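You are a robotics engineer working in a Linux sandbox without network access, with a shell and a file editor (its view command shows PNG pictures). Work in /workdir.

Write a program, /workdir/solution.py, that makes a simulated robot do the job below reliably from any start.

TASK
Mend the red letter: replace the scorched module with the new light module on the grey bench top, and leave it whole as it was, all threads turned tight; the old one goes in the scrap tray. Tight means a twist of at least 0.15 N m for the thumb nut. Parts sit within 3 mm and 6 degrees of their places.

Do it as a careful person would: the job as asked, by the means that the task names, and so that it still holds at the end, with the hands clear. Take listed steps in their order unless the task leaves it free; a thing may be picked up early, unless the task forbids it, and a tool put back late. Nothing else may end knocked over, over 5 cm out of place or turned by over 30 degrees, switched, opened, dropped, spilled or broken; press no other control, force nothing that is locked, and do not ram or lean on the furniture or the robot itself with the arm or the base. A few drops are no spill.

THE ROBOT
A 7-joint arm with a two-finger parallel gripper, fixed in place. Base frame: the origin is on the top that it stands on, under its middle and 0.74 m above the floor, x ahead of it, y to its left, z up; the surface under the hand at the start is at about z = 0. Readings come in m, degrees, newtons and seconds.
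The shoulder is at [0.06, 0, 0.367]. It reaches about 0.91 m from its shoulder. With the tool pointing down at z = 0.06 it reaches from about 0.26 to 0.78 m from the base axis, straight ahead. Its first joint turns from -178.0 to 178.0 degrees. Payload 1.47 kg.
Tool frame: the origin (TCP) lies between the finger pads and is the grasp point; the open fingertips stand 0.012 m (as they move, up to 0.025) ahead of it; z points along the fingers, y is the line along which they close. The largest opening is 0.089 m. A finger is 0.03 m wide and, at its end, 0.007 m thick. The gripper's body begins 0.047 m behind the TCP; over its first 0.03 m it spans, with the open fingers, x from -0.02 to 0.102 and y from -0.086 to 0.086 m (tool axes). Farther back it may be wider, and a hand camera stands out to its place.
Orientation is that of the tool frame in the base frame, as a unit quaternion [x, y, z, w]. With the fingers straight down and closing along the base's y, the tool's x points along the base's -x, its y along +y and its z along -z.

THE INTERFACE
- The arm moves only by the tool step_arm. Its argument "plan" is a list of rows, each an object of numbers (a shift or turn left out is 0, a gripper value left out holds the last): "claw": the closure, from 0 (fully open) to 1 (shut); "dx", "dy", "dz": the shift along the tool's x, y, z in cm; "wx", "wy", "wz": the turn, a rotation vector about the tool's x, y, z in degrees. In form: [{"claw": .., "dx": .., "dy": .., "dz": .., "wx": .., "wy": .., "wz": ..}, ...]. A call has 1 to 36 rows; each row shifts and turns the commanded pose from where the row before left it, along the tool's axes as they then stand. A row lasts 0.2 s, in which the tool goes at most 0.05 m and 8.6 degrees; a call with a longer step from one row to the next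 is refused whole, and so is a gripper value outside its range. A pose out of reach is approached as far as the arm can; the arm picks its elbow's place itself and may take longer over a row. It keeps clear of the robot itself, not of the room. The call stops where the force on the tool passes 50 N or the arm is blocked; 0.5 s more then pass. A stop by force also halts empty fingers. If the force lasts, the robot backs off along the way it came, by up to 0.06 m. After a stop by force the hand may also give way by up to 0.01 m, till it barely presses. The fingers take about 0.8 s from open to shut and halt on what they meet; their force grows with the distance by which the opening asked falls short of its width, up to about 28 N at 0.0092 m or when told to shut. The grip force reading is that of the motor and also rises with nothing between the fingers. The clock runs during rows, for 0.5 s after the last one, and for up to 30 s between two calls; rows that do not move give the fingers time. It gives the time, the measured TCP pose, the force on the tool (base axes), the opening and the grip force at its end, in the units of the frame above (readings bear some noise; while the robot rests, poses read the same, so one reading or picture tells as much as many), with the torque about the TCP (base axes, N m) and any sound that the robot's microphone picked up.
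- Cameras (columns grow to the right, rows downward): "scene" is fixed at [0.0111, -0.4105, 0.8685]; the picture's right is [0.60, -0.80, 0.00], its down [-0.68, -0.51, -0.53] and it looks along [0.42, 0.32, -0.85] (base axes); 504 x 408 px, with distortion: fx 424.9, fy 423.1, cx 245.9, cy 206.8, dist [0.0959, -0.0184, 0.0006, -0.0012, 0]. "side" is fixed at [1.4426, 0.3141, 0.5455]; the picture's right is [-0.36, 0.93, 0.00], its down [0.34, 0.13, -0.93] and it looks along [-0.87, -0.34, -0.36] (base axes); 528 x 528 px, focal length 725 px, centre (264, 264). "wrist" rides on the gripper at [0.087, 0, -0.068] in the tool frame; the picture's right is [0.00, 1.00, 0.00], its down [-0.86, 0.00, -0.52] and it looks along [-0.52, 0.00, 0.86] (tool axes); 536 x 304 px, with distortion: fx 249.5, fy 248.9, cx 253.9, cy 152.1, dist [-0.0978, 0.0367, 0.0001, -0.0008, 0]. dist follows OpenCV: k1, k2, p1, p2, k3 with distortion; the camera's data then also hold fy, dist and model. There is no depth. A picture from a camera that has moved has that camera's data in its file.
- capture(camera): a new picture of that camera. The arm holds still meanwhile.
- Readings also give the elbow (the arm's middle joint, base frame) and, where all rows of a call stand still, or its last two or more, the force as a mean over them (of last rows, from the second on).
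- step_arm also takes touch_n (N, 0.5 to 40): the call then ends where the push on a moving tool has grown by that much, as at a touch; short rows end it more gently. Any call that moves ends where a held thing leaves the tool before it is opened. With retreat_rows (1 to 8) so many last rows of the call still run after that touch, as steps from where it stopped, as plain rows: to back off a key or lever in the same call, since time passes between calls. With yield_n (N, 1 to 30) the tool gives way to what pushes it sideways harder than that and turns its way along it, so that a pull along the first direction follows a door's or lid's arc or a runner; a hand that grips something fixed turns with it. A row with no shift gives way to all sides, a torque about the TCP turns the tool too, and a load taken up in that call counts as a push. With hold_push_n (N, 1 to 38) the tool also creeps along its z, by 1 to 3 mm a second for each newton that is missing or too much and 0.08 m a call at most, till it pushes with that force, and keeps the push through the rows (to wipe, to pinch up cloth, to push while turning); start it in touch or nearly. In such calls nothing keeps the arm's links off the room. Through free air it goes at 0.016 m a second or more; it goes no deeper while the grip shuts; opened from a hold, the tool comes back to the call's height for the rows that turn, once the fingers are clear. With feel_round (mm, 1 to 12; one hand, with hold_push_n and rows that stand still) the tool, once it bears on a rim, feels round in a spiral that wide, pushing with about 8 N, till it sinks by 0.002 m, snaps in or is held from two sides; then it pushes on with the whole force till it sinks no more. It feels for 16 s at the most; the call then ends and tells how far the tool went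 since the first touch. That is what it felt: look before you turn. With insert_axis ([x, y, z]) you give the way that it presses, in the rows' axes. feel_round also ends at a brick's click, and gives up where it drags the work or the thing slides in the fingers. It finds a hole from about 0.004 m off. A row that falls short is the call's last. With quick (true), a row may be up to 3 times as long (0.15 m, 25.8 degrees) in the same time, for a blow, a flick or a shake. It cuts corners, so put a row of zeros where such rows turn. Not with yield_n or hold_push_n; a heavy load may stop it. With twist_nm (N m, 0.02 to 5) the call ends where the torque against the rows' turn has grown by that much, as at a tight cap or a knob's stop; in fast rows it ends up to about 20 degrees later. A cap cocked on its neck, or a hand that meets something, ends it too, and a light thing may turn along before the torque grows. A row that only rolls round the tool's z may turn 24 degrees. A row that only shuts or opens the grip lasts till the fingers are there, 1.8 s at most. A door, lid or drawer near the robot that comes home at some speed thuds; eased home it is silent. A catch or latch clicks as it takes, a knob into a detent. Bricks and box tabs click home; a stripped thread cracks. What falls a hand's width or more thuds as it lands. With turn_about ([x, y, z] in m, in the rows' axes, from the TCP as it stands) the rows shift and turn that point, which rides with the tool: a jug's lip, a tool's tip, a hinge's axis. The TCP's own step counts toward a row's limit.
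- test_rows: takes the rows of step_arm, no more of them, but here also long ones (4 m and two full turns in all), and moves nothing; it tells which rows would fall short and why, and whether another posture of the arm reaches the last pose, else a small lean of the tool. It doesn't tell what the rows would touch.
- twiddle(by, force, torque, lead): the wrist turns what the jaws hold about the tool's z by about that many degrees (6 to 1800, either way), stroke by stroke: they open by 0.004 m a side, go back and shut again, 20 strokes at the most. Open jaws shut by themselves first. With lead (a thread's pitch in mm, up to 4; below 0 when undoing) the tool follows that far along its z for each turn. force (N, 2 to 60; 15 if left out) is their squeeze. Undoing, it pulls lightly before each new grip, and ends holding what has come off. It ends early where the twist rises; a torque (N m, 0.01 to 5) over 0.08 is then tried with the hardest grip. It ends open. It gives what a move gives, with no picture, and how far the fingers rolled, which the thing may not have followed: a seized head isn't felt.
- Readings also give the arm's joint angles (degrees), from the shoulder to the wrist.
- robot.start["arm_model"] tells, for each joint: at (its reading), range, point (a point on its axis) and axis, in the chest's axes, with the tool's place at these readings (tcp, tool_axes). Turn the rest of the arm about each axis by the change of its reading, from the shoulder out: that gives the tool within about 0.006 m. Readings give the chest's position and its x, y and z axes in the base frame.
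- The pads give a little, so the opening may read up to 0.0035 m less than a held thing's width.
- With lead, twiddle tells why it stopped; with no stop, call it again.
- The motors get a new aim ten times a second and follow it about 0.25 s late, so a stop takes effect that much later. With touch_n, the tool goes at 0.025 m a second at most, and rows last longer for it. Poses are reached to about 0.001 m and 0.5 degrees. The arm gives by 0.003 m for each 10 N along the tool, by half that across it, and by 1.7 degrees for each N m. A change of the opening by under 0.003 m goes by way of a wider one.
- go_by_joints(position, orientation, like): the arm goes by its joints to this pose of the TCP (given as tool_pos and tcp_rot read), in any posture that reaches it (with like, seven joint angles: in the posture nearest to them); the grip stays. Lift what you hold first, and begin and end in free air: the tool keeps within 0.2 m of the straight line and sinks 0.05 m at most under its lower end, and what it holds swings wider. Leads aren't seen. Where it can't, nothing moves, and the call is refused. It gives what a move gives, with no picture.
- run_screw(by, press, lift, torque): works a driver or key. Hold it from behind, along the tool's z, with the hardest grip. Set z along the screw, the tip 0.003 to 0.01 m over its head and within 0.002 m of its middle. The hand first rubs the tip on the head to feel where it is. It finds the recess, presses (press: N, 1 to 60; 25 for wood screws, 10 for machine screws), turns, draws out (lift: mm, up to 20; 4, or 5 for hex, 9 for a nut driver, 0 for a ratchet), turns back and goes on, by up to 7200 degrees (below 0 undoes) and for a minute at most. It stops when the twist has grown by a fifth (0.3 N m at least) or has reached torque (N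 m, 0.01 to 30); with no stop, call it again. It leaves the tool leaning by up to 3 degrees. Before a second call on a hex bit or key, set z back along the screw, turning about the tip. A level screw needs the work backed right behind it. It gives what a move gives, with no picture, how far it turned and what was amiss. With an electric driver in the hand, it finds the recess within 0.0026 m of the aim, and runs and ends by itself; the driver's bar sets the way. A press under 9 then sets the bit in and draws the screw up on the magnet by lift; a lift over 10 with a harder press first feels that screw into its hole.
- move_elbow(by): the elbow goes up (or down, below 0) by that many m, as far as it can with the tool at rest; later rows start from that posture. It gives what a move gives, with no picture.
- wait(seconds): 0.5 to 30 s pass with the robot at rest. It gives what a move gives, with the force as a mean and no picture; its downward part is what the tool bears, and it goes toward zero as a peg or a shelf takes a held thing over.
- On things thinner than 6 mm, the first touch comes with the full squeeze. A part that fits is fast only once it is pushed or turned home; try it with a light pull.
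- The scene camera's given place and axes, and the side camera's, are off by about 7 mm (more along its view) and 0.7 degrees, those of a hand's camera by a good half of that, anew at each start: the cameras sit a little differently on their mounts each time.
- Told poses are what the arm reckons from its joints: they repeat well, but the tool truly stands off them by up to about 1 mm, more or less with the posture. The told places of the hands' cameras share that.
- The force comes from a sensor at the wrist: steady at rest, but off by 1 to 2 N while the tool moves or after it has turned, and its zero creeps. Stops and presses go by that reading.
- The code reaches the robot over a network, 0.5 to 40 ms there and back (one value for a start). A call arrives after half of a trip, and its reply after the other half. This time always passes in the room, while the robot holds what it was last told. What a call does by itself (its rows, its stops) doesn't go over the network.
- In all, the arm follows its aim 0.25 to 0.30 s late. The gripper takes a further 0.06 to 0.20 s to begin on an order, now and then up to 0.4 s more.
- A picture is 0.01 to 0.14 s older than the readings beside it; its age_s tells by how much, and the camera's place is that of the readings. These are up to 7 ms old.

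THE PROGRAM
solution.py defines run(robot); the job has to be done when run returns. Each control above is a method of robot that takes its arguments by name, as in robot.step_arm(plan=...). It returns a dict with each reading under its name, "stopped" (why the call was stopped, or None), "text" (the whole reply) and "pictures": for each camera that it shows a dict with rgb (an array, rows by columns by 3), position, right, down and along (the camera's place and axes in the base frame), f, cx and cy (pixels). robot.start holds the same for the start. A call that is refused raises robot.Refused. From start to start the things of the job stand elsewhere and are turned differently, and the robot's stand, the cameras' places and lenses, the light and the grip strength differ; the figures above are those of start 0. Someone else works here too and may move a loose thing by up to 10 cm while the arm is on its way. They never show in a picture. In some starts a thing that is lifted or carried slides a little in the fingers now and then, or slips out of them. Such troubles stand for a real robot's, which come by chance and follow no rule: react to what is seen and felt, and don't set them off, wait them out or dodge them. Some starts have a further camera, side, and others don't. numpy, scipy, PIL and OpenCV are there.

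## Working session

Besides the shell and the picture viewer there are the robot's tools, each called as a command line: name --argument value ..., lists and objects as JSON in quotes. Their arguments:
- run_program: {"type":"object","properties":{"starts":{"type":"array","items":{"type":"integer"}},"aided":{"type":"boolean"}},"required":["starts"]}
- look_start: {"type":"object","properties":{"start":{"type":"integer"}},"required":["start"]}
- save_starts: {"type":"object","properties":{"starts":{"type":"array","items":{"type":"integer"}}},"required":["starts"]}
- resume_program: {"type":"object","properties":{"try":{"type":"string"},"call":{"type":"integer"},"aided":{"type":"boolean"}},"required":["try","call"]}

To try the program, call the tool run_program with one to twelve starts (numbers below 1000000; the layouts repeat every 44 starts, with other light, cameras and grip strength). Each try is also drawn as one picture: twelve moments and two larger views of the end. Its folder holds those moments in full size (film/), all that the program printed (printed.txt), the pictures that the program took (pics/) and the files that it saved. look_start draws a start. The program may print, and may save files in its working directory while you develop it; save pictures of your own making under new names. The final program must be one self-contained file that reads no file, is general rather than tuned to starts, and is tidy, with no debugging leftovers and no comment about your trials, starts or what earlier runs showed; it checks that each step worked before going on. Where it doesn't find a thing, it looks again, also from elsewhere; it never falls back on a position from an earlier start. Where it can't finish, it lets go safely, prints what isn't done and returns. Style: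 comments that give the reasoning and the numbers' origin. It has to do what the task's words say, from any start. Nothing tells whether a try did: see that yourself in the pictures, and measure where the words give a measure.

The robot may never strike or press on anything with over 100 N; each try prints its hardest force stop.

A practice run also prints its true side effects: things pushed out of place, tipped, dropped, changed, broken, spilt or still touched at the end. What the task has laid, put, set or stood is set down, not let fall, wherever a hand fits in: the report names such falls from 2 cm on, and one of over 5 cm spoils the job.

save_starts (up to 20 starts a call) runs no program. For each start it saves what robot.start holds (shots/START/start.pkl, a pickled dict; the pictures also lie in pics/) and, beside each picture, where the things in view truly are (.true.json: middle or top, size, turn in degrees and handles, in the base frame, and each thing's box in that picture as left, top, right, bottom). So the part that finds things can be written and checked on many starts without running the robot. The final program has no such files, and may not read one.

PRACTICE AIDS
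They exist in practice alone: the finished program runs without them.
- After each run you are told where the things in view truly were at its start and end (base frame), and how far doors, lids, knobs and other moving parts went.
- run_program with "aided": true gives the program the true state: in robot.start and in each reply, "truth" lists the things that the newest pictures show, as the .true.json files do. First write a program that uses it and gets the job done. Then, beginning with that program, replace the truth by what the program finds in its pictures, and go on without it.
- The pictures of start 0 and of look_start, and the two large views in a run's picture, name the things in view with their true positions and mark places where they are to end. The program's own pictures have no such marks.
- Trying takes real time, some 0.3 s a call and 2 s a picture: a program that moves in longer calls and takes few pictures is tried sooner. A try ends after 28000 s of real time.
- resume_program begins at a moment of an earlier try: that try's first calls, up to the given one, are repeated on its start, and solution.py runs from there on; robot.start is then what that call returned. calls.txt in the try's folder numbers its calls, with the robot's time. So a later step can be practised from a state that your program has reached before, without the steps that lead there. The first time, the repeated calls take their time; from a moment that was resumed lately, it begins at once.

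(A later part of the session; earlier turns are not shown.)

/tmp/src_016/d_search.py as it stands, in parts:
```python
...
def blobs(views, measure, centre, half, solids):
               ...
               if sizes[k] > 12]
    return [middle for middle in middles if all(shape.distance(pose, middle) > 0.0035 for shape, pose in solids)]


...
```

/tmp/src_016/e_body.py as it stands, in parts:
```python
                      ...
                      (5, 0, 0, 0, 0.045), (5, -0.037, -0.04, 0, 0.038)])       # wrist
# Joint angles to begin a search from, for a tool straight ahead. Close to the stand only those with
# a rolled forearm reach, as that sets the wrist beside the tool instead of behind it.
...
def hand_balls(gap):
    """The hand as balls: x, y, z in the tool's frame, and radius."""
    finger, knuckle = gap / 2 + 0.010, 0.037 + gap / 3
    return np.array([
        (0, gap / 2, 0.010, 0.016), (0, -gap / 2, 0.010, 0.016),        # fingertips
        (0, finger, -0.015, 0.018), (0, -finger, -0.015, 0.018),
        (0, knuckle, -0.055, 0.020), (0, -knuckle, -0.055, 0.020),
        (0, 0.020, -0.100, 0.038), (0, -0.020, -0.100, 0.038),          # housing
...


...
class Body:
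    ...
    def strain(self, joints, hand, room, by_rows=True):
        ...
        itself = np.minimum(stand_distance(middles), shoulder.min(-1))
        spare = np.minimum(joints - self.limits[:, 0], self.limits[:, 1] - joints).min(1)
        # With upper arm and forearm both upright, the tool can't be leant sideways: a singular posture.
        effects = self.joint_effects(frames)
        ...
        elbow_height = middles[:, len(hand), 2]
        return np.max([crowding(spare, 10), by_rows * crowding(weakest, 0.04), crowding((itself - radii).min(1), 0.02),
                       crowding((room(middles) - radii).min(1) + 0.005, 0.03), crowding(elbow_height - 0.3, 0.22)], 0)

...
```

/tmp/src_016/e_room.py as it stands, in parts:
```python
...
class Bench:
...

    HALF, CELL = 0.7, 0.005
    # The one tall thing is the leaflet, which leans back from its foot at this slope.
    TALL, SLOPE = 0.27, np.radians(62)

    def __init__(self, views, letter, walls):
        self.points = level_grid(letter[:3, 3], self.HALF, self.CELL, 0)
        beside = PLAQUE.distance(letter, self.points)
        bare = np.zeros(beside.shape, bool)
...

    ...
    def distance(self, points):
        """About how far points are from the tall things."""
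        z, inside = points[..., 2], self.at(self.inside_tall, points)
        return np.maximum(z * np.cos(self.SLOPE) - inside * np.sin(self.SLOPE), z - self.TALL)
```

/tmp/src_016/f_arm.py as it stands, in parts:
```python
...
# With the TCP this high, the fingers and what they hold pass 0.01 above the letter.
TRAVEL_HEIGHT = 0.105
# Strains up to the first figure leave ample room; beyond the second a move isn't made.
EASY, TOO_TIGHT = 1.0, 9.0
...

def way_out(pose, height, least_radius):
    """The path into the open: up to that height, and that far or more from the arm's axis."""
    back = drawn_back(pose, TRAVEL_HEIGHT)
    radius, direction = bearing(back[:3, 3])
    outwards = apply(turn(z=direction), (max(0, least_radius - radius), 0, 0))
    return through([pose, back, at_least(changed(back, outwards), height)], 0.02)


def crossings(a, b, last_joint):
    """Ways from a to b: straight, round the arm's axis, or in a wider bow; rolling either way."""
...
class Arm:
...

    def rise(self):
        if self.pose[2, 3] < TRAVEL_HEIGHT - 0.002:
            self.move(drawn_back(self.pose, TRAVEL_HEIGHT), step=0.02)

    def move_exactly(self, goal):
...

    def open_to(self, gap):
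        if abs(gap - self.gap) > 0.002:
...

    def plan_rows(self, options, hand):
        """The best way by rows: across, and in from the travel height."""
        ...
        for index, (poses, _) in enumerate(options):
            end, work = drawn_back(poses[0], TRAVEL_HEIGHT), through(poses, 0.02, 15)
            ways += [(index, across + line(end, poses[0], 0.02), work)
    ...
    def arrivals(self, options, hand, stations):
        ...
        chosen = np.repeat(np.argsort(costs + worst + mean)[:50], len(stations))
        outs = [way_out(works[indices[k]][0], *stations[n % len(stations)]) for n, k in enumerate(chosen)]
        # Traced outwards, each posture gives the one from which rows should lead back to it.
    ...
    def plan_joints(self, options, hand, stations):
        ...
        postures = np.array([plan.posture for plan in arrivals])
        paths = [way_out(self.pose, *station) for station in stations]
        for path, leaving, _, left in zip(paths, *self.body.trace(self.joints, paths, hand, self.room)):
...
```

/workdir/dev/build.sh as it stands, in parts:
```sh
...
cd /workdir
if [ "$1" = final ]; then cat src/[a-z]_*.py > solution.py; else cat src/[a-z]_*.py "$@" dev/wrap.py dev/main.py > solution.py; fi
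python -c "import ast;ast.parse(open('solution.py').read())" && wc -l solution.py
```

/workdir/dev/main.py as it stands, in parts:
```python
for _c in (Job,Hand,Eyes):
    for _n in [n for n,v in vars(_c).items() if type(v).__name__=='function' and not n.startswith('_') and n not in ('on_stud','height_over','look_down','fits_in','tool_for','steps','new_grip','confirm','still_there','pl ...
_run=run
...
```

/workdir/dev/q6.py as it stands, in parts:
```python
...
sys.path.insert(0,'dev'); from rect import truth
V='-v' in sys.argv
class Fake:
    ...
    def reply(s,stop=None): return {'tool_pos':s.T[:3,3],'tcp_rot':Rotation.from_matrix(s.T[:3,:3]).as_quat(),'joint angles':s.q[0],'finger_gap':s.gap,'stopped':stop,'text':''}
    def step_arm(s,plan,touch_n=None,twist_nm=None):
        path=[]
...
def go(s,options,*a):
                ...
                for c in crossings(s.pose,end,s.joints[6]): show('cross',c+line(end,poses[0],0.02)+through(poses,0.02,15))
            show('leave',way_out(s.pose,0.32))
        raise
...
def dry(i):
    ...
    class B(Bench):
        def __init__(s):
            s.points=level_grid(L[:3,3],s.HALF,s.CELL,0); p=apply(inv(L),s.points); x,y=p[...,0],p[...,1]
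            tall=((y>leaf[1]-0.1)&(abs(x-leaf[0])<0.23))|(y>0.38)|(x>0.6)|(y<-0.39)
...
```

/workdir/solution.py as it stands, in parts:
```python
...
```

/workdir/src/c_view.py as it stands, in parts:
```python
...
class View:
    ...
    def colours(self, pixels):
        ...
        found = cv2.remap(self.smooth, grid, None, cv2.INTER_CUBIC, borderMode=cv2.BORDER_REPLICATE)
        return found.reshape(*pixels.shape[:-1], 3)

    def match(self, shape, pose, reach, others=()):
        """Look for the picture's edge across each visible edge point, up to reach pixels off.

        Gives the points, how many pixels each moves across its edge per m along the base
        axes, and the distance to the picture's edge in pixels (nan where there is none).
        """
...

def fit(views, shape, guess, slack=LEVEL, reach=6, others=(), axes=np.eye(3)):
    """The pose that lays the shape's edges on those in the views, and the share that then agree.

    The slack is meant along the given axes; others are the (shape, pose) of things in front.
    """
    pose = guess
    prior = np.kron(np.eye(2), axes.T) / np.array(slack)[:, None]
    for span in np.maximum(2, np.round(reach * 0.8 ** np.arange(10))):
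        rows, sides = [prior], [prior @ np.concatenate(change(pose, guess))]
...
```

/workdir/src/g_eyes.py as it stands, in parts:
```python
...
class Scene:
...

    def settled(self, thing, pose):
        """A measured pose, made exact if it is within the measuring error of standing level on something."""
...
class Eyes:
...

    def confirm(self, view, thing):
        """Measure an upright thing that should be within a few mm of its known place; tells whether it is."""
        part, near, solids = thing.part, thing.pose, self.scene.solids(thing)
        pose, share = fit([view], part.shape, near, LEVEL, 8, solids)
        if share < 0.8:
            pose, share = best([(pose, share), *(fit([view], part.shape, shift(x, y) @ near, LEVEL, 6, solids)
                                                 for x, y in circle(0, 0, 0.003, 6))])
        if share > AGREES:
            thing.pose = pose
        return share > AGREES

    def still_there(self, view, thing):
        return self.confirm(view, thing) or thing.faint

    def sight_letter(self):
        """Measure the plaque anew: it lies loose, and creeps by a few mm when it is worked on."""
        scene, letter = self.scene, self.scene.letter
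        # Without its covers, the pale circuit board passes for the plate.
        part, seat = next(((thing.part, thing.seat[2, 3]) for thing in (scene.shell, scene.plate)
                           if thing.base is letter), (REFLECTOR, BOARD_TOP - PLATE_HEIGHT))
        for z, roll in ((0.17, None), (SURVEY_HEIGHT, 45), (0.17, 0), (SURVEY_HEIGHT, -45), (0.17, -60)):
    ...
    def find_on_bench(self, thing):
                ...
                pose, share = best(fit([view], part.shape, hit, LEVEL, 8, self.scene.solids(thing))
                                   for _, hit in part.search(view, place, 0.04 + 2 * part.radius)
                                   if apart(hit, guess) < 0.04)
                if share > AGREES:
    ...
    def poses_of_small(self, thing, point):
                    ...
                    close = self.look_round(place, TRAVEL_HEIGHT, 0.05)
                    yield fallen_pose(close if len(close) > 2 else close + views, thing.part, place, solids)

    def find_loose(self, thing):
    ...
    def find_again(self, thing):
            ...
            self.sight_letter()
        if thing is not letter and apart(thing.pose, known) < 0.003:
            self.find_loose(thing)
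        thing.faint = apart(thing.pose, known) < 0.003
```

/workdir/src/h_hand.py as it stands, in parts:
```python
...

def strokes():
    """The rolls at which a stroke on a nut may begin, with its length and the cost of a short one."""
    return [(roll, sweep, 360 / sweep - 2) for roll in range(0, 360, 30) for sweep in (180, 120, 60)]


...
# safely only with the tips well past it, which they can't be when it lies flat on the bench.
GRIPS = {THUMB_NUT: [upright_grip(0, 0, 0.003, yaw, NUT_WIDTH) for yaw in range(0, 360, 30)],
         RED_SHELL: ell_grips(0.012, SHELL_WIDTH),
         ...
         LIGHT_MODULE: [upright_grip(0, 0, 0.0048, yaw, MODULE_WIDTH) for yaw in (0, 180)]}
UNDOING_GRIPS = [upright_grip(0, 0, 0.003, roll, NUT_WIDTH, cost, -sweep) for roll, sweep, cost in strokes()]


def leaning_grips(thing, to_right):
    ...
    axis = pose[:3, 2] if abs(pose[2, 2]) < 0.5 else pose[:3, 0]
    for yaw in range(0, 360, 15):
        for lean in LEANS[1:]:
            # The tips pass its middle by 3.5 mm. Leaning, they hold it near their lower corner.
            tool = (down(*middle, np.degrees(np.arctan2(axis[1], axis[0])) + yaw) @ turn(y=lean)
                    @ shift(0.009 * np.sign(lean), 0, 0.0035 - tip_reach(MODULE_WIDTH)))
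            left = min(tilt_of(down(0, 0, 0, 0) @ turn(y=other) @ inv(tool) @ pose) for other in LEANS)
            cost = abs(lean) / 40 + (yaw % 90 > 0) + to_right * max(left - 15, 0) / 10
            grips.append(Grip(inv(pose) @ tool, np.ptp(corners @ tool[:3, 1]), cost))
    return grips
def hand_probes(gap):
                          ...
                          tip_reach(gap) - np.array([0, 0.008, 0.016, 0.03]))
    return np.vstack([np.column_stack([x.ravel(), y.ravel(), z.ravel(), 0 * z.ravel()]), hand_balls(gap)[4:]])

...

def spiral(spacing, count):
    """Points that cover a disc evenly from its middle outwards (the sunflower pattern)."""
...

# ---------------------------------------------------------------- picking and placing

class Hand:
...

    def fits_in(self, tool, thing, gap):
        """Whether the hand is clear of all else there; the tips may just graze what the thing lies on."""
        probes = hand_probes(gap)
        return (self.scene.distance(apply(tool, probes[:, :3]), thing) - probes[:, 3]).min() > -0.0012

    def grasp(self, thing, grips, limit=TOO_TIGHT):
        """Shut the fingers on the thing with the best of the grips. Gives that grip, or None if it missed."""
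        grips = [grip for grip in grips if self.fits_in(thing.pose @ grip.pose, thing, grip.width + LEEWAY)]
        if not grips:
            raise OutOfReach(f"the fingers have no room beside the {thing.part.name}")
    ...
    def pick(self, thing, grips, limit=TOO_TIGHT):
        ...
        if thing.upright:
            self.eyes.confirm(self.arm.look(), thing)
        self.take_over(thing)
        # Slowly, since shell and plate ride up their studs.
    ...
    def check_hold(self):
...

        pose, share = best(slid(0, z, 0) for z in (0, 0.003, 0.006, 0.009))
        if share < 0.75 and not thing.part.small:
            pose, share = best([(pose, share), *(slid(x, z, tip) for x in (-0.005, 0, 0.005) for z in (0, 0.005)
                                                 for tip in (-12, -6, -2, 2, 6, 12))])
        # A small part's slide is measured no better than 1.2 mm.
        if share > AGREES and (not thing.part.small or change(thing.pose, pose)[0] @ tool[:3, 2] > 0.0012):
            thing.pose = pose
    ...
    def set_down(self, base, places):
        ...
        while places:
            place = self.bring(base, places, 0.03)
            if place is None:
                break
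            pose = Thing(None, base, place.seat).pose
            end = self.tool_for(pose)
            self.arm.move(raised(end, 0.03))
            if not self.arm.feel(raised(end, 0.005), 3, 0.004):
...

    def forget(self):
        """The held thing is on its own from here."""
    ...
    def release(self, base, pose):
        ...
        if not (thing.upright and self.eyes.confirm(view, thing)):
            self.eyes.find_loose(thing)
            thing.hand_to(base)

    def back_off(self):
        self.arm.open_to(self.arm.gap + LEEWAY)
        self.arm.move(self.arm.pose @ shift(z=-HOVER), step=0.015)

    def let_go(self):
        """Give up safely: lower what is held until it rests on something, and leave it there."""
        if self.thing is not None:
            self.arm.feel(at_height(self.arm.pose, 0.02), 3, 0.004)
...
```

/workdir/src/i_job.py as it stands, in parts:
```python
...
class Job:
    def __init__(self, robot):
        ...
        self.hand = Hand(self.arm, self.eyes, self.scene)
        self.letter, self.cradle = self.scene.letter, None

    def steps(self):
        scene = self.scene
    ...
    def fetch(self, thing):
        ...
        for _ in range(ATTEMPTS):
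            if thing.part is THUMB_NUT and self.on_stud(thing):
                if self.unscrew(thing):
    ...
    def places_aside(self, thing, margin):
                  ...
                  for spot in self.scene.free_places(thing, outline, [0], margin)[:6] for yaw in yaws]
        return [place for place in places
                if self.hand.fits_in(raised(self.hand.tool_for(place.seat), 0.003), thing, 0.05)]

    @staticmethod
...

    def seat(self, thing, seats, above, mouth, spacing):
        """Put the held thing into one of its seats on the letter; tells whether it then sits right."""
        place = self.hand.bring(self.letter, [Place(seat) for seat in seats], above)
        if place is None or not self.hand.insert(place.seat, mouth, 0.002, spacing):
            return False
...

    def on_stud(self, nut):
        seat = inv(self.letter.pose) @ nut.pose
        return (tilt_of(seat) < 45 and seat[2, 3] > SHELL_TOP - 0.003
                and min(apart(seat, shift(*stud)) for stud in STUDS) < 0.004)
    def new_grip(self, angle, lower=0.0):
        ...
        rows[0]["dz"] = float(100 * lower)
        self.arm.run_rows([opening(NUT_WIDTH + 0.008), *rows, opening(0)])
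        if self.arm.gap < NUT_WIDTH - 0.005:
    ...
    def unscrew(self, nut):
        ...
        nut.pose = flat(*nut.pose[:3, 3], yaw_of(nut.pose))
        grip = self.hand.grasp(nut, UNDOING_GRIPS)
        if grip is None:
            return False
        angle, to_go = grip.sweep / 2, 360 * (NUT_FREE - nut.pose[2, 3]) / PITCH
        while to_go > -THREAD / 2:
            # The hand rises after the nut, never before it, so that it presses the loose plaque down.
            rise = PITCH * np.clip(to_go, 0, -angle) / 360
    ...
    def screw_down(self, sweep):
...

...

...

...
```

View /workdir/dev/m.png

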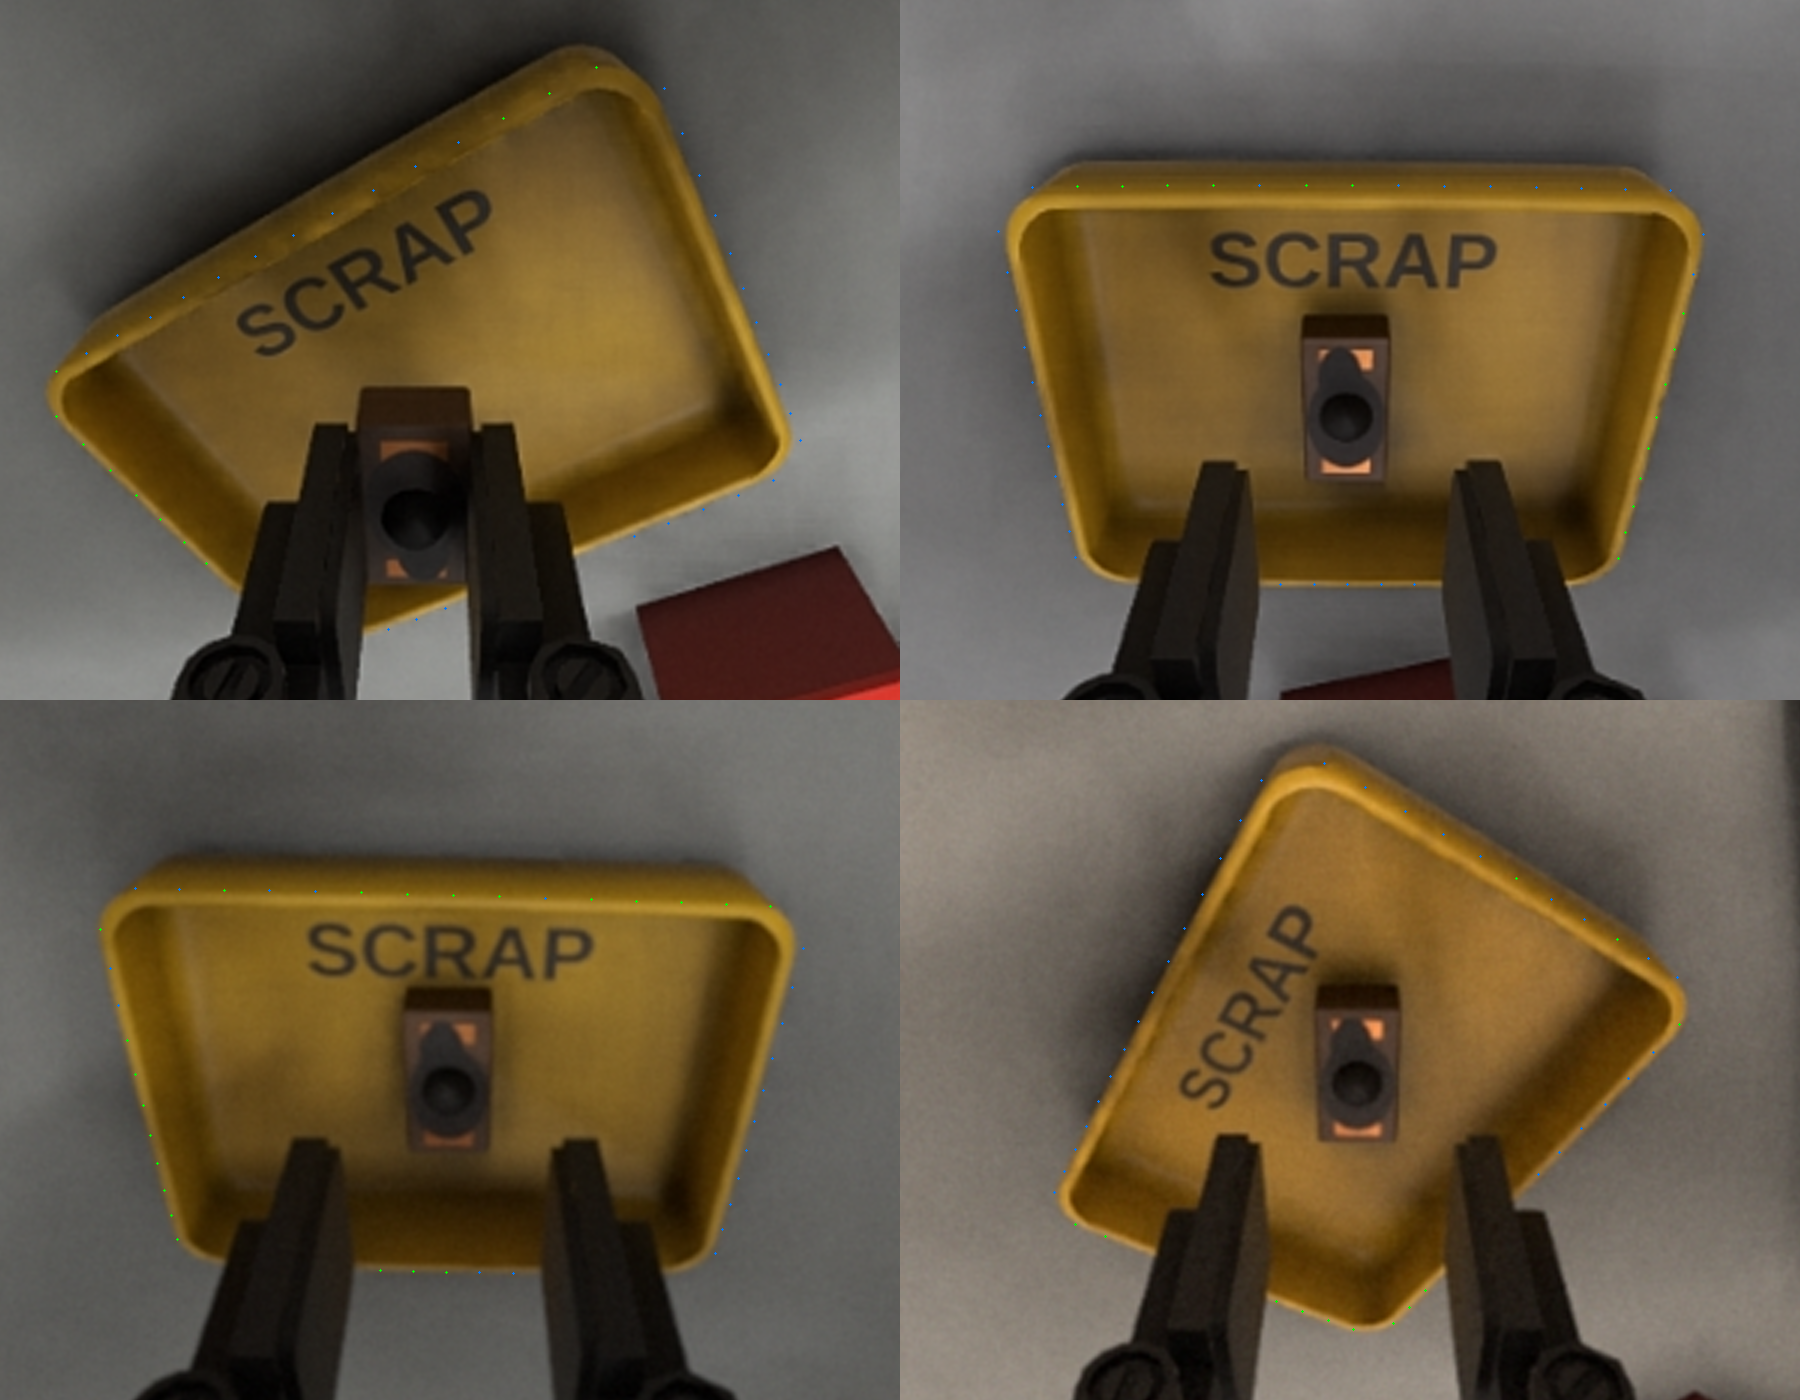

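```bash
cd /workdir && cat > /tmp/e.py <<'E'
exec(open('/workdir/dev/ed.py').read())
# ---- fit with a nudged start
sub('src/c_view.py','''def fit(views, shape, guess, slack=LEVEL, reach=6, others=(), axes=np.eye(3)):''','''def fit(views, shape, guess, slack=LEVEL, reach=6, others=(), axes=np.eye(3), nudge=0):''')
sub('src/c_view.py','''of things in front.
    """
    pose = guess
''','''of things in front.
    The search begins at the guess shifted by the nudge; what the views don't show stays as guessed.
    """
    pose = changed(guess, nudge)
''')
between('src/g_eyes.py','    def confirm(self','    def sight_letter','''    def confirm(self, view, thing):
        """Measure an upright thing that should be within a few mm of its known place; tells whether it is."""
        part, near, solids = thing.part, thing.pose, self.scene.solids(thing)
        pose, share = fit([view], part.shape, near, LEVEL, 8, solids)
        if share < 0.9:
            # Its edges may have been laid on neighbouring ones; another place counts if it is clearly better.
            other, more = best(fit([view], part.shape, near, LEVEL, 6, solids, nudge=nudge)
                               for nudge in lifted(circle(0, 0, 0.003, 6), 0))
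            if more > share + 0.1:
                pose, share = other, more
        if share > AGREES:
            thing.pose = pose
            return True
        # Rounded edges fade in some lights; then it is enough that its colour shows there.
        return any(apart(hit, near) < 1.5 * part.cell for _, hit in part.search_near(view, near[:3, 3]))

    def still_there(self, view, thing):
        return self.confirm(view, thing) or thing.faint

''')
sub('src/g_eyes.py','''                                   for _, hit in part.search(view, place, 0.04 + 2 * part.radius)
                                   if apart(hit, guess) < 0.04)''','''                                   for _, hit in part.search_near(view, place) if apart(hit, guess) < 0.04)''')
sub('src/d_search.py','''        return found


def level_grid''','''        return found

    def search_near(self, view, centre):
        return self.search(view, centre, 0.04 + 2 * self.radius) if self.marks else []


def level_grid''')
sub('src/d_search.py','''    return [middle for middle in middles if all(shape.distance(pose, middle) > 0.0035 for shape, pose in solids)]
''','''    # Over the shell the plaque has only its studs, on which a nut may sit.
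    return [middle for middle in middles if all(shape.distance(pose, middle) > 0.0035 for shape, pose in solids
                                                if shape is not PLAQUE or middle[2] < SHELL_TOP)]
''')
sub('src/g_eyes.py','''                    yield fallen_pose(close if len(close) > 2 else close + views, thing.part, place, solids)
''','''                    pose, share = fallen_pose(close if len(close) > 2 else close + views, thing.part, place, solids)
                    if self.scene.bears(thing, pose):
                        yield pose, share
''')
sub('src/g_eyes.py','''    def settled(self''','''    def bears(self, thing, pose):
        """Whether a small thing at that pose would rest on something, neither floating nor sunk in."""
        return abs(self.distance(apply(pose, [(0, 0, 0), *thing.part.corners]), thing).min()) < 0.005

    def settled(self''')
sub('src/g_eyes.py','''        if thing is not letter and apart(thing.pose, known) < 0.003:
''','''        if thing is self.scene.tray:
            self.find_on_bench(thing)
        elif thing is not letter and apart(thing.pose, known) < 0.003:
''')
# ---- bench
sub('src/e_room.py','''    # The one tall thing is the leaflet, which leans back from its foot at this slope.
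''','''    # The one tall thing is the leaflet, which leans away along the letter's stem at this slope.
''')
sub('src/e_room.py','''        self.points = level_grid(letter[:3, 3], self.HALF, self.CELL, 0)
''','''        self.letter, self.points = letter, level_grid(letter[:3, 3], self.HALF, self.CELL, 0)
''')
between('src/e_room.py','''        z, inside = points[..., 2]''',None,'''        z, stem = points[..., 2], self.letter[:3, 1]
        lean = np.maximum(z, 0) / np.tan(self.SLOPE)
        feet = points - np.clip((points - self.letter[:3, 3]) @ stem, -lean, lean)[..., None] * stem
        return np.maximum(-self.at(self.inside_tall, feet) * np.sin(self.SLOPE), z - self.TALL)


''')
sub('dev/q6.py','s.points=level_grid','s.letter=L; s.points=level_grid')
# ---- body
sub('src/e_body.py','''    finger, knuckle = gap / 2 + 0.010, 0.037 + gap / 3
''','''    finger, hinge, knuckle = gap / 2 + 0.010, gap / 2 + 0.028, 0.037 + gap / 3
''')
sub('src/e_body.py','''        (0, knuckle, -0.055''','''        (0, hinge, -0.030, 0.022), (0, -hinge, -0.030, 0.022),
        (0, knuckle, -0.055''')
sub('src/h_hand.py','hand_balls(gap)[4:]','hand_balls(gap)[6:]')
sub('src/e_body.py','''        spare = np.minimum(joints - self.limits[:, 0], self.limits[:, 1] - joints).min(1)
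''','''        spare = (np.minimum(joints - self.limits[:, 0], self.limits[:, 1] - joints) / JOINT_MARGINS).min(1)
''')
sub('src/e_body.py','crowding(spare, 10)','crowding(spare, 1)')
sub('src/e_body.py','''# Joint angles to begin a search''','''# The arm may swing its elbow otherwise than foreseen, which changes all joints but the fourth.
JOINT_MARGINS = np.array([10, 10, 10, 3, 10, 10, 10])
# Joint angles to begin a search''')
# ---- arm
sub('src/f_arm.py','''TRAVEL_HEIGHT = 0.105
''','''# Shell and plate go higher, since they may slide or tip that far and still be held.
TRAVEL_HEIGHT, SAG = 0.105, 0.03
''')
sub('src/f_arm.py','''def way_out(pose, height, least_radius):
    """The path into the open: up to that height, and that far or more from the arm's axis."""
    back = drawn_back(pose, TRAVEL_HEIGHT)
    radius, direction = bearing(back[:3, 3])
    outwards = apply(turn(z=direction), (max(0, least_radius - radius), 0, 0))
    return through([pose, back, at_least(changed(back, outwards), height)], 0.02)


''','')
sub('src/f_arm.py','''    def rise(self):
        if self.pose[2, 3] < TRAVEL_HEIGHT - 0.002:
            self.move(drawn_back(self.pose, TRAVEL_HEIGHT), step=0.02)
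''','''    def aloft(self, pose):
        """The pose drawn back to the travel height."""
        return drawn_back(pose, TRAVEL_HEIGHT + SAG * (len(self.load) > 0))

    def rise(self):
        if self.pose[2, 3] < self.aloft(self.pose)[2, 3] - 0.002:
            self.move(self.aloft(self.pose), step=0.02)
''')
sub('src/f_arm.py','''    def plan_rows(self''','''    def way_out(self, pose, height, least_radius):
        """The path into the open: up to that height, and that far or more from the arm's axis."""
        back = self.aloft(pose)
        radius, direction = bearing(back[:3, 3])
        outwards = apply(turn(z=direction), (max(0, least_radius - radius), 0, 0))
        return through([pose, back, at_least(changed(back, outwards), height)], 0.02)

    def plan_rows(self''')
sub('src/f_arm.py','end, work = drawn_back(poses[0], TRAVEL_HEIGHT),','end, work = self.aloft(poses[0]),')
sub('src/f_arm.py','outs = [way_out(','outs = [self.way_out(')
sub('src/f_arm.py','paths = [way_out(','paths = [self.way_out(')
sub('src/f_arm.py','''    def open_to(self''','''    def rub(self):
        """Press lightly while spiralling out by 2 mm and in again, so that what stands on a rim finds its hole."""
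        spiral = [self.pose @ shift(*apply(turn(z=1080 * t), (0.002 * np.sin(np.pi * t), 0, 0)))
                  for t in np.linspace(0, 1, 25)]
        self.run_rows(rows_along(spiral), hold_push_n=3)

    def open_to(self''')
# ---- hand
between('src/h_hand.py','def spiral(','# ---------------------------------------------------------------- picking','')
sub('src/h_hand.py','''def strokes():
    """The rolls at which a stroke on a nut may begin, with its length and the cost of a short one."""
    return [(roll, sweep, 360 / sweep - 2) for roll in range(0, 360, 30) for sweep in (180, 120, 60)]
''','''def strokes(sweeps):
    """The rolls at which a stroke on a nut may begin, with its length and the cost of a short one."""
    return [(roll, sweep, 360 / sweep - 2) for roll in range(0, 360, 30) for sweep in sweeps]
''')
sub('src/h_hand.py','''UNDOING_GRIPS = [upright_grip(0, 0, 0.003, roll, NUT_WIDTH, cost, -sweep) for roll, sweep, cost in strokes()]
''','')
sub('src/h_hand.py','''    for yaw in range(0, 360, 15):
        for lean in LEANS[1:]:
            # The tips pass its middle by 3.5 mm. Leaning, they hold it near their lower corner.
            tool = (down(*middle, np.degrees(np.arctan2(axis[1], axis[0])) + yaw) @ turn(y=lean)
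                    @ shift(0.009 * np.sign(lean), 0, 0.0035 - tip_reach(MODULE_WIDTH)))
''','''    for yaw in range(0, 360, 15):
        for lean in LEANS[1:]:
            # The tips pass its middle by 3.5 mm. Leaning, they hold it as near to their lower corner,
            # 0.015 off their axis, as keeps that corner off the ground.
            ground = (np.ptp(corners[:, 2]) / 2 - 0.0035 * np.cos(np.radians(lean))) / np.sin(np.radians(lean or 1))
            tool = (down(*middle, np.degrees(np.arctan2(axis[1], axis[0])) + yaw) @ turn(y=lean)
                    @ shift(np.sign(lean) * np.clip(0.015 - abs(ground), 0, 0.009), 0, 0.0035 - tip_reach(MODULE_WIDTH)))
''')
sub('src/h_hand.py','''    def fits_in(self, tool, thing, gap):
        """Whether the hand is clear of all else there; the tips may just graze what the thing lies on."""
        probes = hand_probes(gap)
        return (self.scene.distance(apply(tool, probes[:, :3]), thing) - probes[:, 3]).min() > -0.0012
''','''    def clearance(self, tool, thing, gap):
        """How far the hand is there from all but that thing."""
        probes = hand_probes(gap)
        return (self.scene.distance(apply(tool, probes[:, :3]), thing) - probes[:, 3]).min()
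''')
sub('src/h_hand.py','''        grips = [grip for grip in grips if self.fits_in(thing.pose @ grip.pose, thing, grip.width + LEEWAY)]
''','''        # The tips may just graze what the thing lies on.
        grips = [grip for grip in grips if self.clearance(thing.pose @ grip.pose, thing, grip.width + LEEWAY) > -0.0012]
''')
sub('src/h_hand.py','''            self.eyes.confirm(self.arm.look(), thing)
        self.take_over(thing)''','''            pose, share = fit([self.arm.look()], thing.part.shape, thing.pose, LEVEL, 4 if thing.part.small else 8)
            if share > AGREES:
                thing.pose = pose
        self.take_over(thing)''')
sub('src/h_hand.py','''        pose, share = best(slid(0, z, 0) for z in (0, 0.003, 0.006, 0.009))
        if share < 0.75 and not thing.part.small:
            pose, share = best([(pose, share), *(slid(x, z, tip) for x in (-0.005, 0, 0.005) for z in (0, 0.005)
                                                 for tip in (-12, -6, -2, 2, 6, 12))])
''','''        pose, share = best(slid(0, z, 0) for z in (0, 0.003, 0.006, 0.009))
        for z in np.arange(0, SAG, 0.005):
            if share < 0.85 and not thing.part.small:
                pose, share = best([(pose, share), *(slid(x, z, tip) for x in (-0.005, 0, 0.005)
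                                                     for tip in (-12, -6, -2, 2, 6, 12))])
''')
sub('src/h_hand.py','''            place = self.bring(base, places, 0.03)
''','''            place = self.bring(base, places, HOVER)
''')
between('src/h_hand.py','''            end = self.tool_for(pose)
            self.arm.move(raised(end, 0.03))''','''    def forget(self)''','''            # Where the fingertips reach under the thing, they land first.
            sooner = max(0, -self.clearance(self.tool_for(pose), self.thing, self.arm.gap))
            end = raised(self.tool_for(pose), sooner)
            self.arm.move(raised(end, 0.03))
            if not self.arm.feel(raised(end, 0.005), 3, 0.004):
                self.arm.feel(raised(self.arm.pose, -0.012), 2, 0.001)
            if self.height_over(pose) < sooner + 0.008:
                self.release(base, pose)
                return True
            self.arm.move(raised(end, HOVER))
            places = [other for other in places if apart(other.seat, place.seat) > self.thing.part.radius]
        return False

    def insert(self, seat, mouth, home):
        """Lower the held thing into a seat on the letter whose mouth is that high over it; tells whether it is in.

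        The play is no wider than the arm's steps. So where the thing lands on a rim it is rubbed
        round, and failing that lifted and tried a little to the side. Under the height home it is in.
        """
        def height():
            return self.height_over(letter.pose @ seat)

        def over_mouth():
            return raised(self.tool_for(letter.pose @ seat), clear)

        letter, clear = self.scene.letter, mouth + 0.003
        self.arm.move(at_least(over_mouth(), self.arm.pose[2, 3]))
        if self.arm.feel(over_mouth(), 4, 0.004) and height() > clear + 0.004:
            return False
        for offset in [(0, 0), (0, 0), *circle(0, 0, 0.002, 5)]:
            self.arm.move_exactly(shift(*offset) @ over_mouth())
            stalled = np.inf
            while height() < stalled - 0.001:
                self.arm.feel(raised(self.arm.pose, -height() - 0.002), 2, 0.001 if mouth < 0.01 else 0.002)
                stalled = height()
                if stalled < home:
                    return True
                self.arm.rub()
            # It may be in all the same, if it has slid down the fingers.
            self.check_hold()
            if height() < home:
                return True
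            self.arm.move(raised(self.arm.pose, clear - height()), step=0.005)
            self.eyes.confirm(self.check_hold(), letter)
        return False

''')
# ---- job
sub('src/i_job.py','''        return [place for place in places
                if self.hand.fits_in(raised(self.hand.tool_for(place.seat), 0.003), thing, 0.05)]
''','''        # The fingers' lower corner may land first, but the thing mustn't be let fall far.
        return [place for place in places if self.hand.clearance(self.hand.tool_for(place.seat), thing, 0.05) > -0.015]
''')
sub('src/i_job.py','''    def seat(self, thing, seats, above, mouth, spacing):''','''    def seat(self, thing, seats, above, mouth):''')
sub('src/i_job.py','mouth, 0.002, spacing)','mouth, 0.002)')
sub('src/i_job.py','NUT_LEAD_IN / 2, 0.001)','NUT_LEAD_IN / 2)')
sub('src/i_job.py','CRADLE_TOP - BOARD_TOP, 0.001))','CRADLE_TOP - BOARD_TOP))')
sub('src/i_job.py','mouth + 0.008, mouth, 0.0015))','mouth + SAG, mouth))')
sub('src/i_job.py','STUD_TOP - PLAQUE_TOP + 0.008','STUD_TOP - PLAQUE_TOP + SAG')
sub('src/i_job.py','above, 0.014, 0.0015))','above, 0.014))')
sub('src/i_job.py','''        self.letter, self.cradle = self.scene.letter, None
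''','''        self.letter, self.cradle = self.scene.letter, None
        self.sweeps = (180, 120, 60)
''')
sub('src/i_job.py','''        grip = self.hand.grasp(nut, UNDOING_GRIPS)
''','''        grip = self.hand.grasp(nut, [upright_grip(0, 0, NUT_TIPS, roll, NUT_WIDTH, cost, -sweep)
                                     for roll, sweep, cost in strokes(self.sweeps)])
''')
sub('src/i_job.py','in strokes()], 0.025)','in strokes(self.sweeps)], 0.025)')
sub('src/h_hand.py','''GRIPS = {THUMB_NUT: [upright_grip(0, 0, 0.003,''','''NUT_TIPS = 0.003
GRIPS = {THUMB_NUT: [upright_grip(0, 0, NUT_TIPS,''')
sub('src/i_job.py','''                self.eyes.find_loose(thing)
        raise Trouble(f"the {thing.part.name} couldn't''','''                self.eyes.find_loose(thing)
            except OutOfReach:
                if not self.on_stud(thing):
                    raise
                # The arm has less room than foreseen: leave the nut on its stud, and go on with shorter strokes.
                self.sweeps = self.sweeps[1:] or self.sweeps
                self.hand.forget()
                thing.hand_to(self.letter)
                self.hand.back_off()
        raise Trouble(f"the {thing.part.name} couldn't''')
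sub('src/i_job.py','''            if thing.part is THUMB_NUT and self.on_stud(thing):''','''            if self.on_stud(thing):''')
sub('src/i_job.py','''    def on_stud(self, nut):
        seat = inv(self.letter.pose) @ nut.pose
        return (tilt_of(seat) < 45 and''','''    def on_stud(self, thing):
        seat = inv(self.letter.pose) @ thing.pose
        return (thing.part is THUMB_NUT and tilt_of(seat) < 45 and''')
sub('src/i_job.py','while to_go > -THREAD / 2:','while to_go > -1.2 * THREAD:')
sub('src/i_job.py','self.arm.run_rows([opening(NUT_WIDTH + 0.008), *rows, opening(0)])','self.arm.roll([opening(NUT_WIDTH + 0.008), *rows, opening(0)])')
sub('src/i_job.py','self.arm.run_rows([*roll_rows(angle), {','self.arm.roll([*roll_rows(angle), {')
sub('src/i_job.py','self.arm.run_rows(rows, twist_nm=0.1)','self.arm.roll(rows, twist_nm=0.1)')
sub('src/i_job.py','self.arm.run_rows(roll_rows(angle, 3)','self.arm.roll(roll_rows(angle, 3)')
sub('src/f_arm.py','''    def rub(self):''','''    def roll(self, rows, **limits):
        """Run rows that roll the tool on the spot; where they run out of room, go back out of the corner."""
        first = self.pose
        try:
            return self.run_rows(rows, **limits)
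        except OutOfReach:
            self.move(first)
            raise

    def rub(self):''')
sub('dev/wrap.py',"'fits_in'","'clearance'")
sub('dev/q6.py',"show('leave',way_out(s.pose,0.32))","show('leave',s.way_out(s.pose,0.32,0.24))")
E
python /tmp/e.py && dev/build.sh && (OMP_NUM_THREADS=1 python dev/q6.py 1 28 2 22 31 0 1 7 11 19 38 43 > /tmp/d1.txt 2>&1 & OMP_NUM_THREADS=1 python dev/q6.py 2 3 4 5 6 8 9 10 12 13 14 15 > /tmp/d2.txt 2>&1; wait; cat /tmp/d1.txt /tmp/d2.txt)
```

```text
Traceback (most recent call last):
  File "/tmp/e.py", line 295, in <module>
    sub('dev/wrap.py',"'fits_in'","'clearance'")
    ~~~^^^^^^^^^^^^^^^^^^^^^^^^^^^^^^^^^^^^^^^^^
  File "<string>", line 2, in sub
AssertionError: ('/workdir/dev/wrap.py', "'fits_in'", 0)
```

```bash
cd /workdir && sed -i "s/'fits_in'/'clearance'/" dev/main.py && sed -i "s/show('leave',way_out(s.pose,0.32))/show('leave',s.way_out(s.pose,0.32,0.24))/; s/def step_arm(s,plan,touch_n=None,twist_nm=None)/def step_arm(s,plan,touch_n=None,twist_nm=None,hold_push_n=None)/" dev/q6.py && dev/build.sh && (OMP_NUM_THREADS=1 python dev/q6.py 1 28 2 22 31 0 1 7 11 19 38 43 > /tmp/d1.txt 2>&1 & OMP_NUM_THREADS=1 python dev/q6.py 2 3 4 5 6 8 9 10 12 13 14 15 > /tmp/d2.txt 2>&1; wait; cat /tmp/d1.txt /tmp/d2.txt)
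```

```text
2052 solution.py
Traceback (most recent call last):
  File "/workdir/dev/q6.py", line 91, in <module>
    t=time.time(); o,s=dry(i); print('%2d'%i,' '.join('%-5s'%x for x in o),'sim %.0f cpu %.0fs'%(s,time.time()-t),flush=True)
                       ~~~^^^
  File "/workdir/dev/q6.py", line 86, in dry
    try: f()
         ~^^
  File "/workdir/src/i_job.py", line 234, in take_off_shell
    self.transfer(self.scene.shell, None, partial(self.put_aside, self.scene.shell))
    ~~~~~~~~~~~~~^^^^^^^^^^^^^^^^^^^^^^^^^^^^^^^^^^^^^^^^^^^^^^^^^^^^^^^^^^^^^^^^^^^
  File "/workdir/src/i_job.py", line 55, in transfer
    if self.fetch(thing) and put():
       ~~~~~~~~~~^^^^^^^
  File "/workdir/src/i_job.py", line 84, in fetch
    if self.hand.pick(thing, GRIPS[thing.part], TOO_TIGHT / 2 if thing.part.small else TOO_TIGHT):
       ~~~~~~~~~~~~~~^^^^^^^^^^^^^^^^^^^^^^^^^^^^^^^^^^^^^^^^^^^^^^^^^^^^^^^^^^^^^^^^^^^^^^^^^^^^
  File "/workdir/src/h_hand.py", line 132, in pick
    pose, share = fit([self.arm.look()], thing.part.shape, thing.pose, LEVEL, 4 if thing.part.small else 8)
                  ~~~^^^^^^^^^^^^^^^^^^^^^^^^^^^^^^^^^^^^^^^^^^^^^^^^^^^^^^^^^^^^^^^^^^^^^^^^^^^^^^^^^^^^^^
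  File "/workdir/src/c_view.py", line 118, in fit
    points, slopes, misses = view.match(shape, pose, span, others)
                             ^^^^^^^^^^
AttributeError: 'NoneType' object has no attribute 'match'
Traceback (most recent call last):
  File "/workdir/dev/q6.py", line 91, in <module>
    t=time.time(); o,s=dry(i); print('%2d'%i,' '.join('%-5s'%x for x in o),'sim %.0f cpu %.0fs'%(s,time.time()-t),flush=True)
                       ~~~^^^
  File "/workdir/dev/q6.py", line 86, in dry
    try: f()
         ~^^
  File "/workdir/src/i_job.py", line 234, in take_off_shell
    self.transfer(self.scene.shell, None, partial(self.put_aside, self.scene.shell))
    ~~~~~~~~~~~~~^^^^^^^^^^^^^^^^^^^^^^^^^^^^^^^^^^^^^^^^^^^^^^^^^^^^^^^^^^^^^^^^^^^
  File "/workdir/src/i_job.py", line 55, in transfer
    if self.fetch(thing) and put():
       ~~~~~~~~~~^^^^^^^
  File "/workdir/src/i_job.py", line 84, in fetch
    if self.hand.pick(thing, GRIPS[thing.part], TOO_TIGHT / 2 if thing.part.small else TOO_TIGHT):
       ~~~~~~~~~~~~~~^^^^^^^^^^^^^^^^^^^^^^^^^^^^^^^^^^^^^^^^^^^^^^^^^^^^^^^^^^^^^^^^^^^^^^^^^^^^
  File "/workdir/src/h_hand.py", line 132, in pick
    pose, share = fit([self.arm.look()], thing.part.shape, thing.pose, LEVEL, 4 if thing.part.small else 8)
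                  ~~~^^^^^^^^^^^^^^^^^^^^^^^^^^^^^^^^^^^^^^^^^^^^^^^^^^^^^^^^^^^^^^^^^^^^^^^^^^^^^^^^^^^^^^
  File "/workdir/src/c_view.py", line 118, in fit
    points, slopes, misses = view.match(shape, pose, span, others)
                             ^^^^^^^^^^
AttributeError: 'NoneType' object has no attribute 'match'
```

```bash
cd /workdir && sed -i "s/^V='-v' in sys.argv/V='-v' in sys.argv\nfit=lambda *a,**k:(None,0)/" dev/q6.py && (OMP_NUM_THREADS=1 python dev/q6.py 1 28 2 22 31 0 1 7 11 19 38 43 > /tmp/d1.txt 2>&1 & OMP_NUM_THREADS=1 python dev/q6.py 2 3 4 5 6 8 9 10 12 13 14 15 > /tmp/d2.txt 2>&1; wait; cat /tmp/d1.txt /tmp/d2.txt)
```

```text
28 0JJ   1JJJ  4JJJc4.0 2JJJJ 1     0     7c1.4 0JJJ  1     0     4     0     sim 618 cpu 34s
 2 0JJ   0     2JJJJc4.0 0JJJJ 0     0JJJ  1     0     0     0     0JJJ  0     sim 599 cpu 26s
22 0     0     2JJJc4.0 0JJJJ 0JJ   0     2     0     0     0     0JJJ  0     sim 606 cpu 24s
31 0JJ   0     1JJJJc4.0 0JJJJ 0JJ   0     0c0.7 1     0JJ   0     0JJJ  0     sim 628 cpu 32s
 0 0     0     3JJJ  0     0     0     1JJJJc2.0 0     0     0     1JJJ  0     sim 586 cpu 31s
 1 0     0     0JJJ  0JJJJ 0     0     12c2.0 0     0     0     0     0     sim 570 cpu 31s
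 7 0     0     0     0     0     0     0c0.7 0JJ   0     0     0     0     sim 555 cpu 25s
11 0     0     0JJJJ 0JJJJ 0     0     0JJc0.7 0     0     0     1JJJ  0     sim 563 cpu 29s
19 0     0     0JJJ  0JJJJ 0     0     0c1.0 0     0     0     0JJ   0     sim 551 cpu 27s
38 0     0     1JJJJc4.0 0JJJJJ 0     0     0c1.7 2     0     0     1JJJJJ 0     sim 627 cpu 27s
43 0     0     0JJJJc4.0 0JJJJJ 0     0     0c1.0 0     0     0     2     0     sim 613 cpu 27s
 3 0     0     0JJJ  0JJJJ 0     0     0     0     0     0     0J    0     sim 528 cpu 21s
 4 0     0     1JJJc4.0 0JJJJJ 0     1     1     0     0     0     0JJJ  0     sim 600 cpu 22s
 5 0     0     0JJJc4.0 0JJJJJ 0     0     1     0     0     0     0JJJ  0     sim 598 cpu 23s
 6 1     0     1JJJc4.0 0JJJJJ 0     0     1     0     0     0     0JJJ  0     sim 600 cpu 24s
 8 0     0     0     0     0     0     0JJJ  0JJJJ 0     0     0     0     sim 541 cpu 20s
 9 0     0     0     0     0     0     0J    0     0     0     0     0     sim 538 cpu 18s
10 1     0     0JJJ  2     0JJJ  0     0     0     0     0     1     0     sim 537 cpu 21s
12 0     0     0JJJ  0JJJJ 0     0     0JJJ  0JJJ  0     0     0J    0     sim 527 cpu 24s
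13 0     0     0JJJ  0JJJJ 0     0     0     0     0     0     0JJJ  0     sim 538 cpu 22s
14 0     0     0     0     0     0     0     0     0     0     0     0     sim 534 cpu 18s
15 0     0     0     0     0     0     0     0     1     0     0     0     sim 527 cpu 17s
```

```bash
cd /workdir && cat > /tmp/a.py <<'E'
exec(open('/workdir/dev/vis.py').read())
R='runs/016_start5/'; m=pickle.load(open(R+'mount.pkl','rb'))
L=lambda ns:[load(R+'s_%04d.pkl'%n,m) for n in ns]
sol,name,pose=pickle.load(open(sorted(glob.glob(R+'loose_*'))[-1],'rb')); sol=[(globals()[a],b) for a,b in sol]
far=L((536,538,540,542)); close=L((613,615,618,620))
b=blobs(far,yellowness,pose[:3,3],0.16,sol); print(np.array(b)*1e3, ps(pose))
for p in list(b[:2])+[np.array([.257,-.344,.064])]:
    T,q=fallen_pose(close,THUMB_NUT,p,sol); print(ps(T),q)
T,q=fallen_pose(close,THUMB_NUT,min(b,key=lambda p:norm(p-pose[:3,3])),sol)
mont([draw(v.tinted(yellowness),[(NUT_DRUM,T,sol)],3,300) for v in close],4)
E
python /tmp/a.py
```

```text
[[ 402.68 -200.45   83.53]] (256.7 -347.8 50.0 yaw -179.62 tilt 0.00)
(402.7 -200.4 90.5 yaw 0.00 tilt 180.00) 0.0
(252.8 -353.9 67.6 yaw 148.24 tilt 83.14) 0.2916666666666667
```

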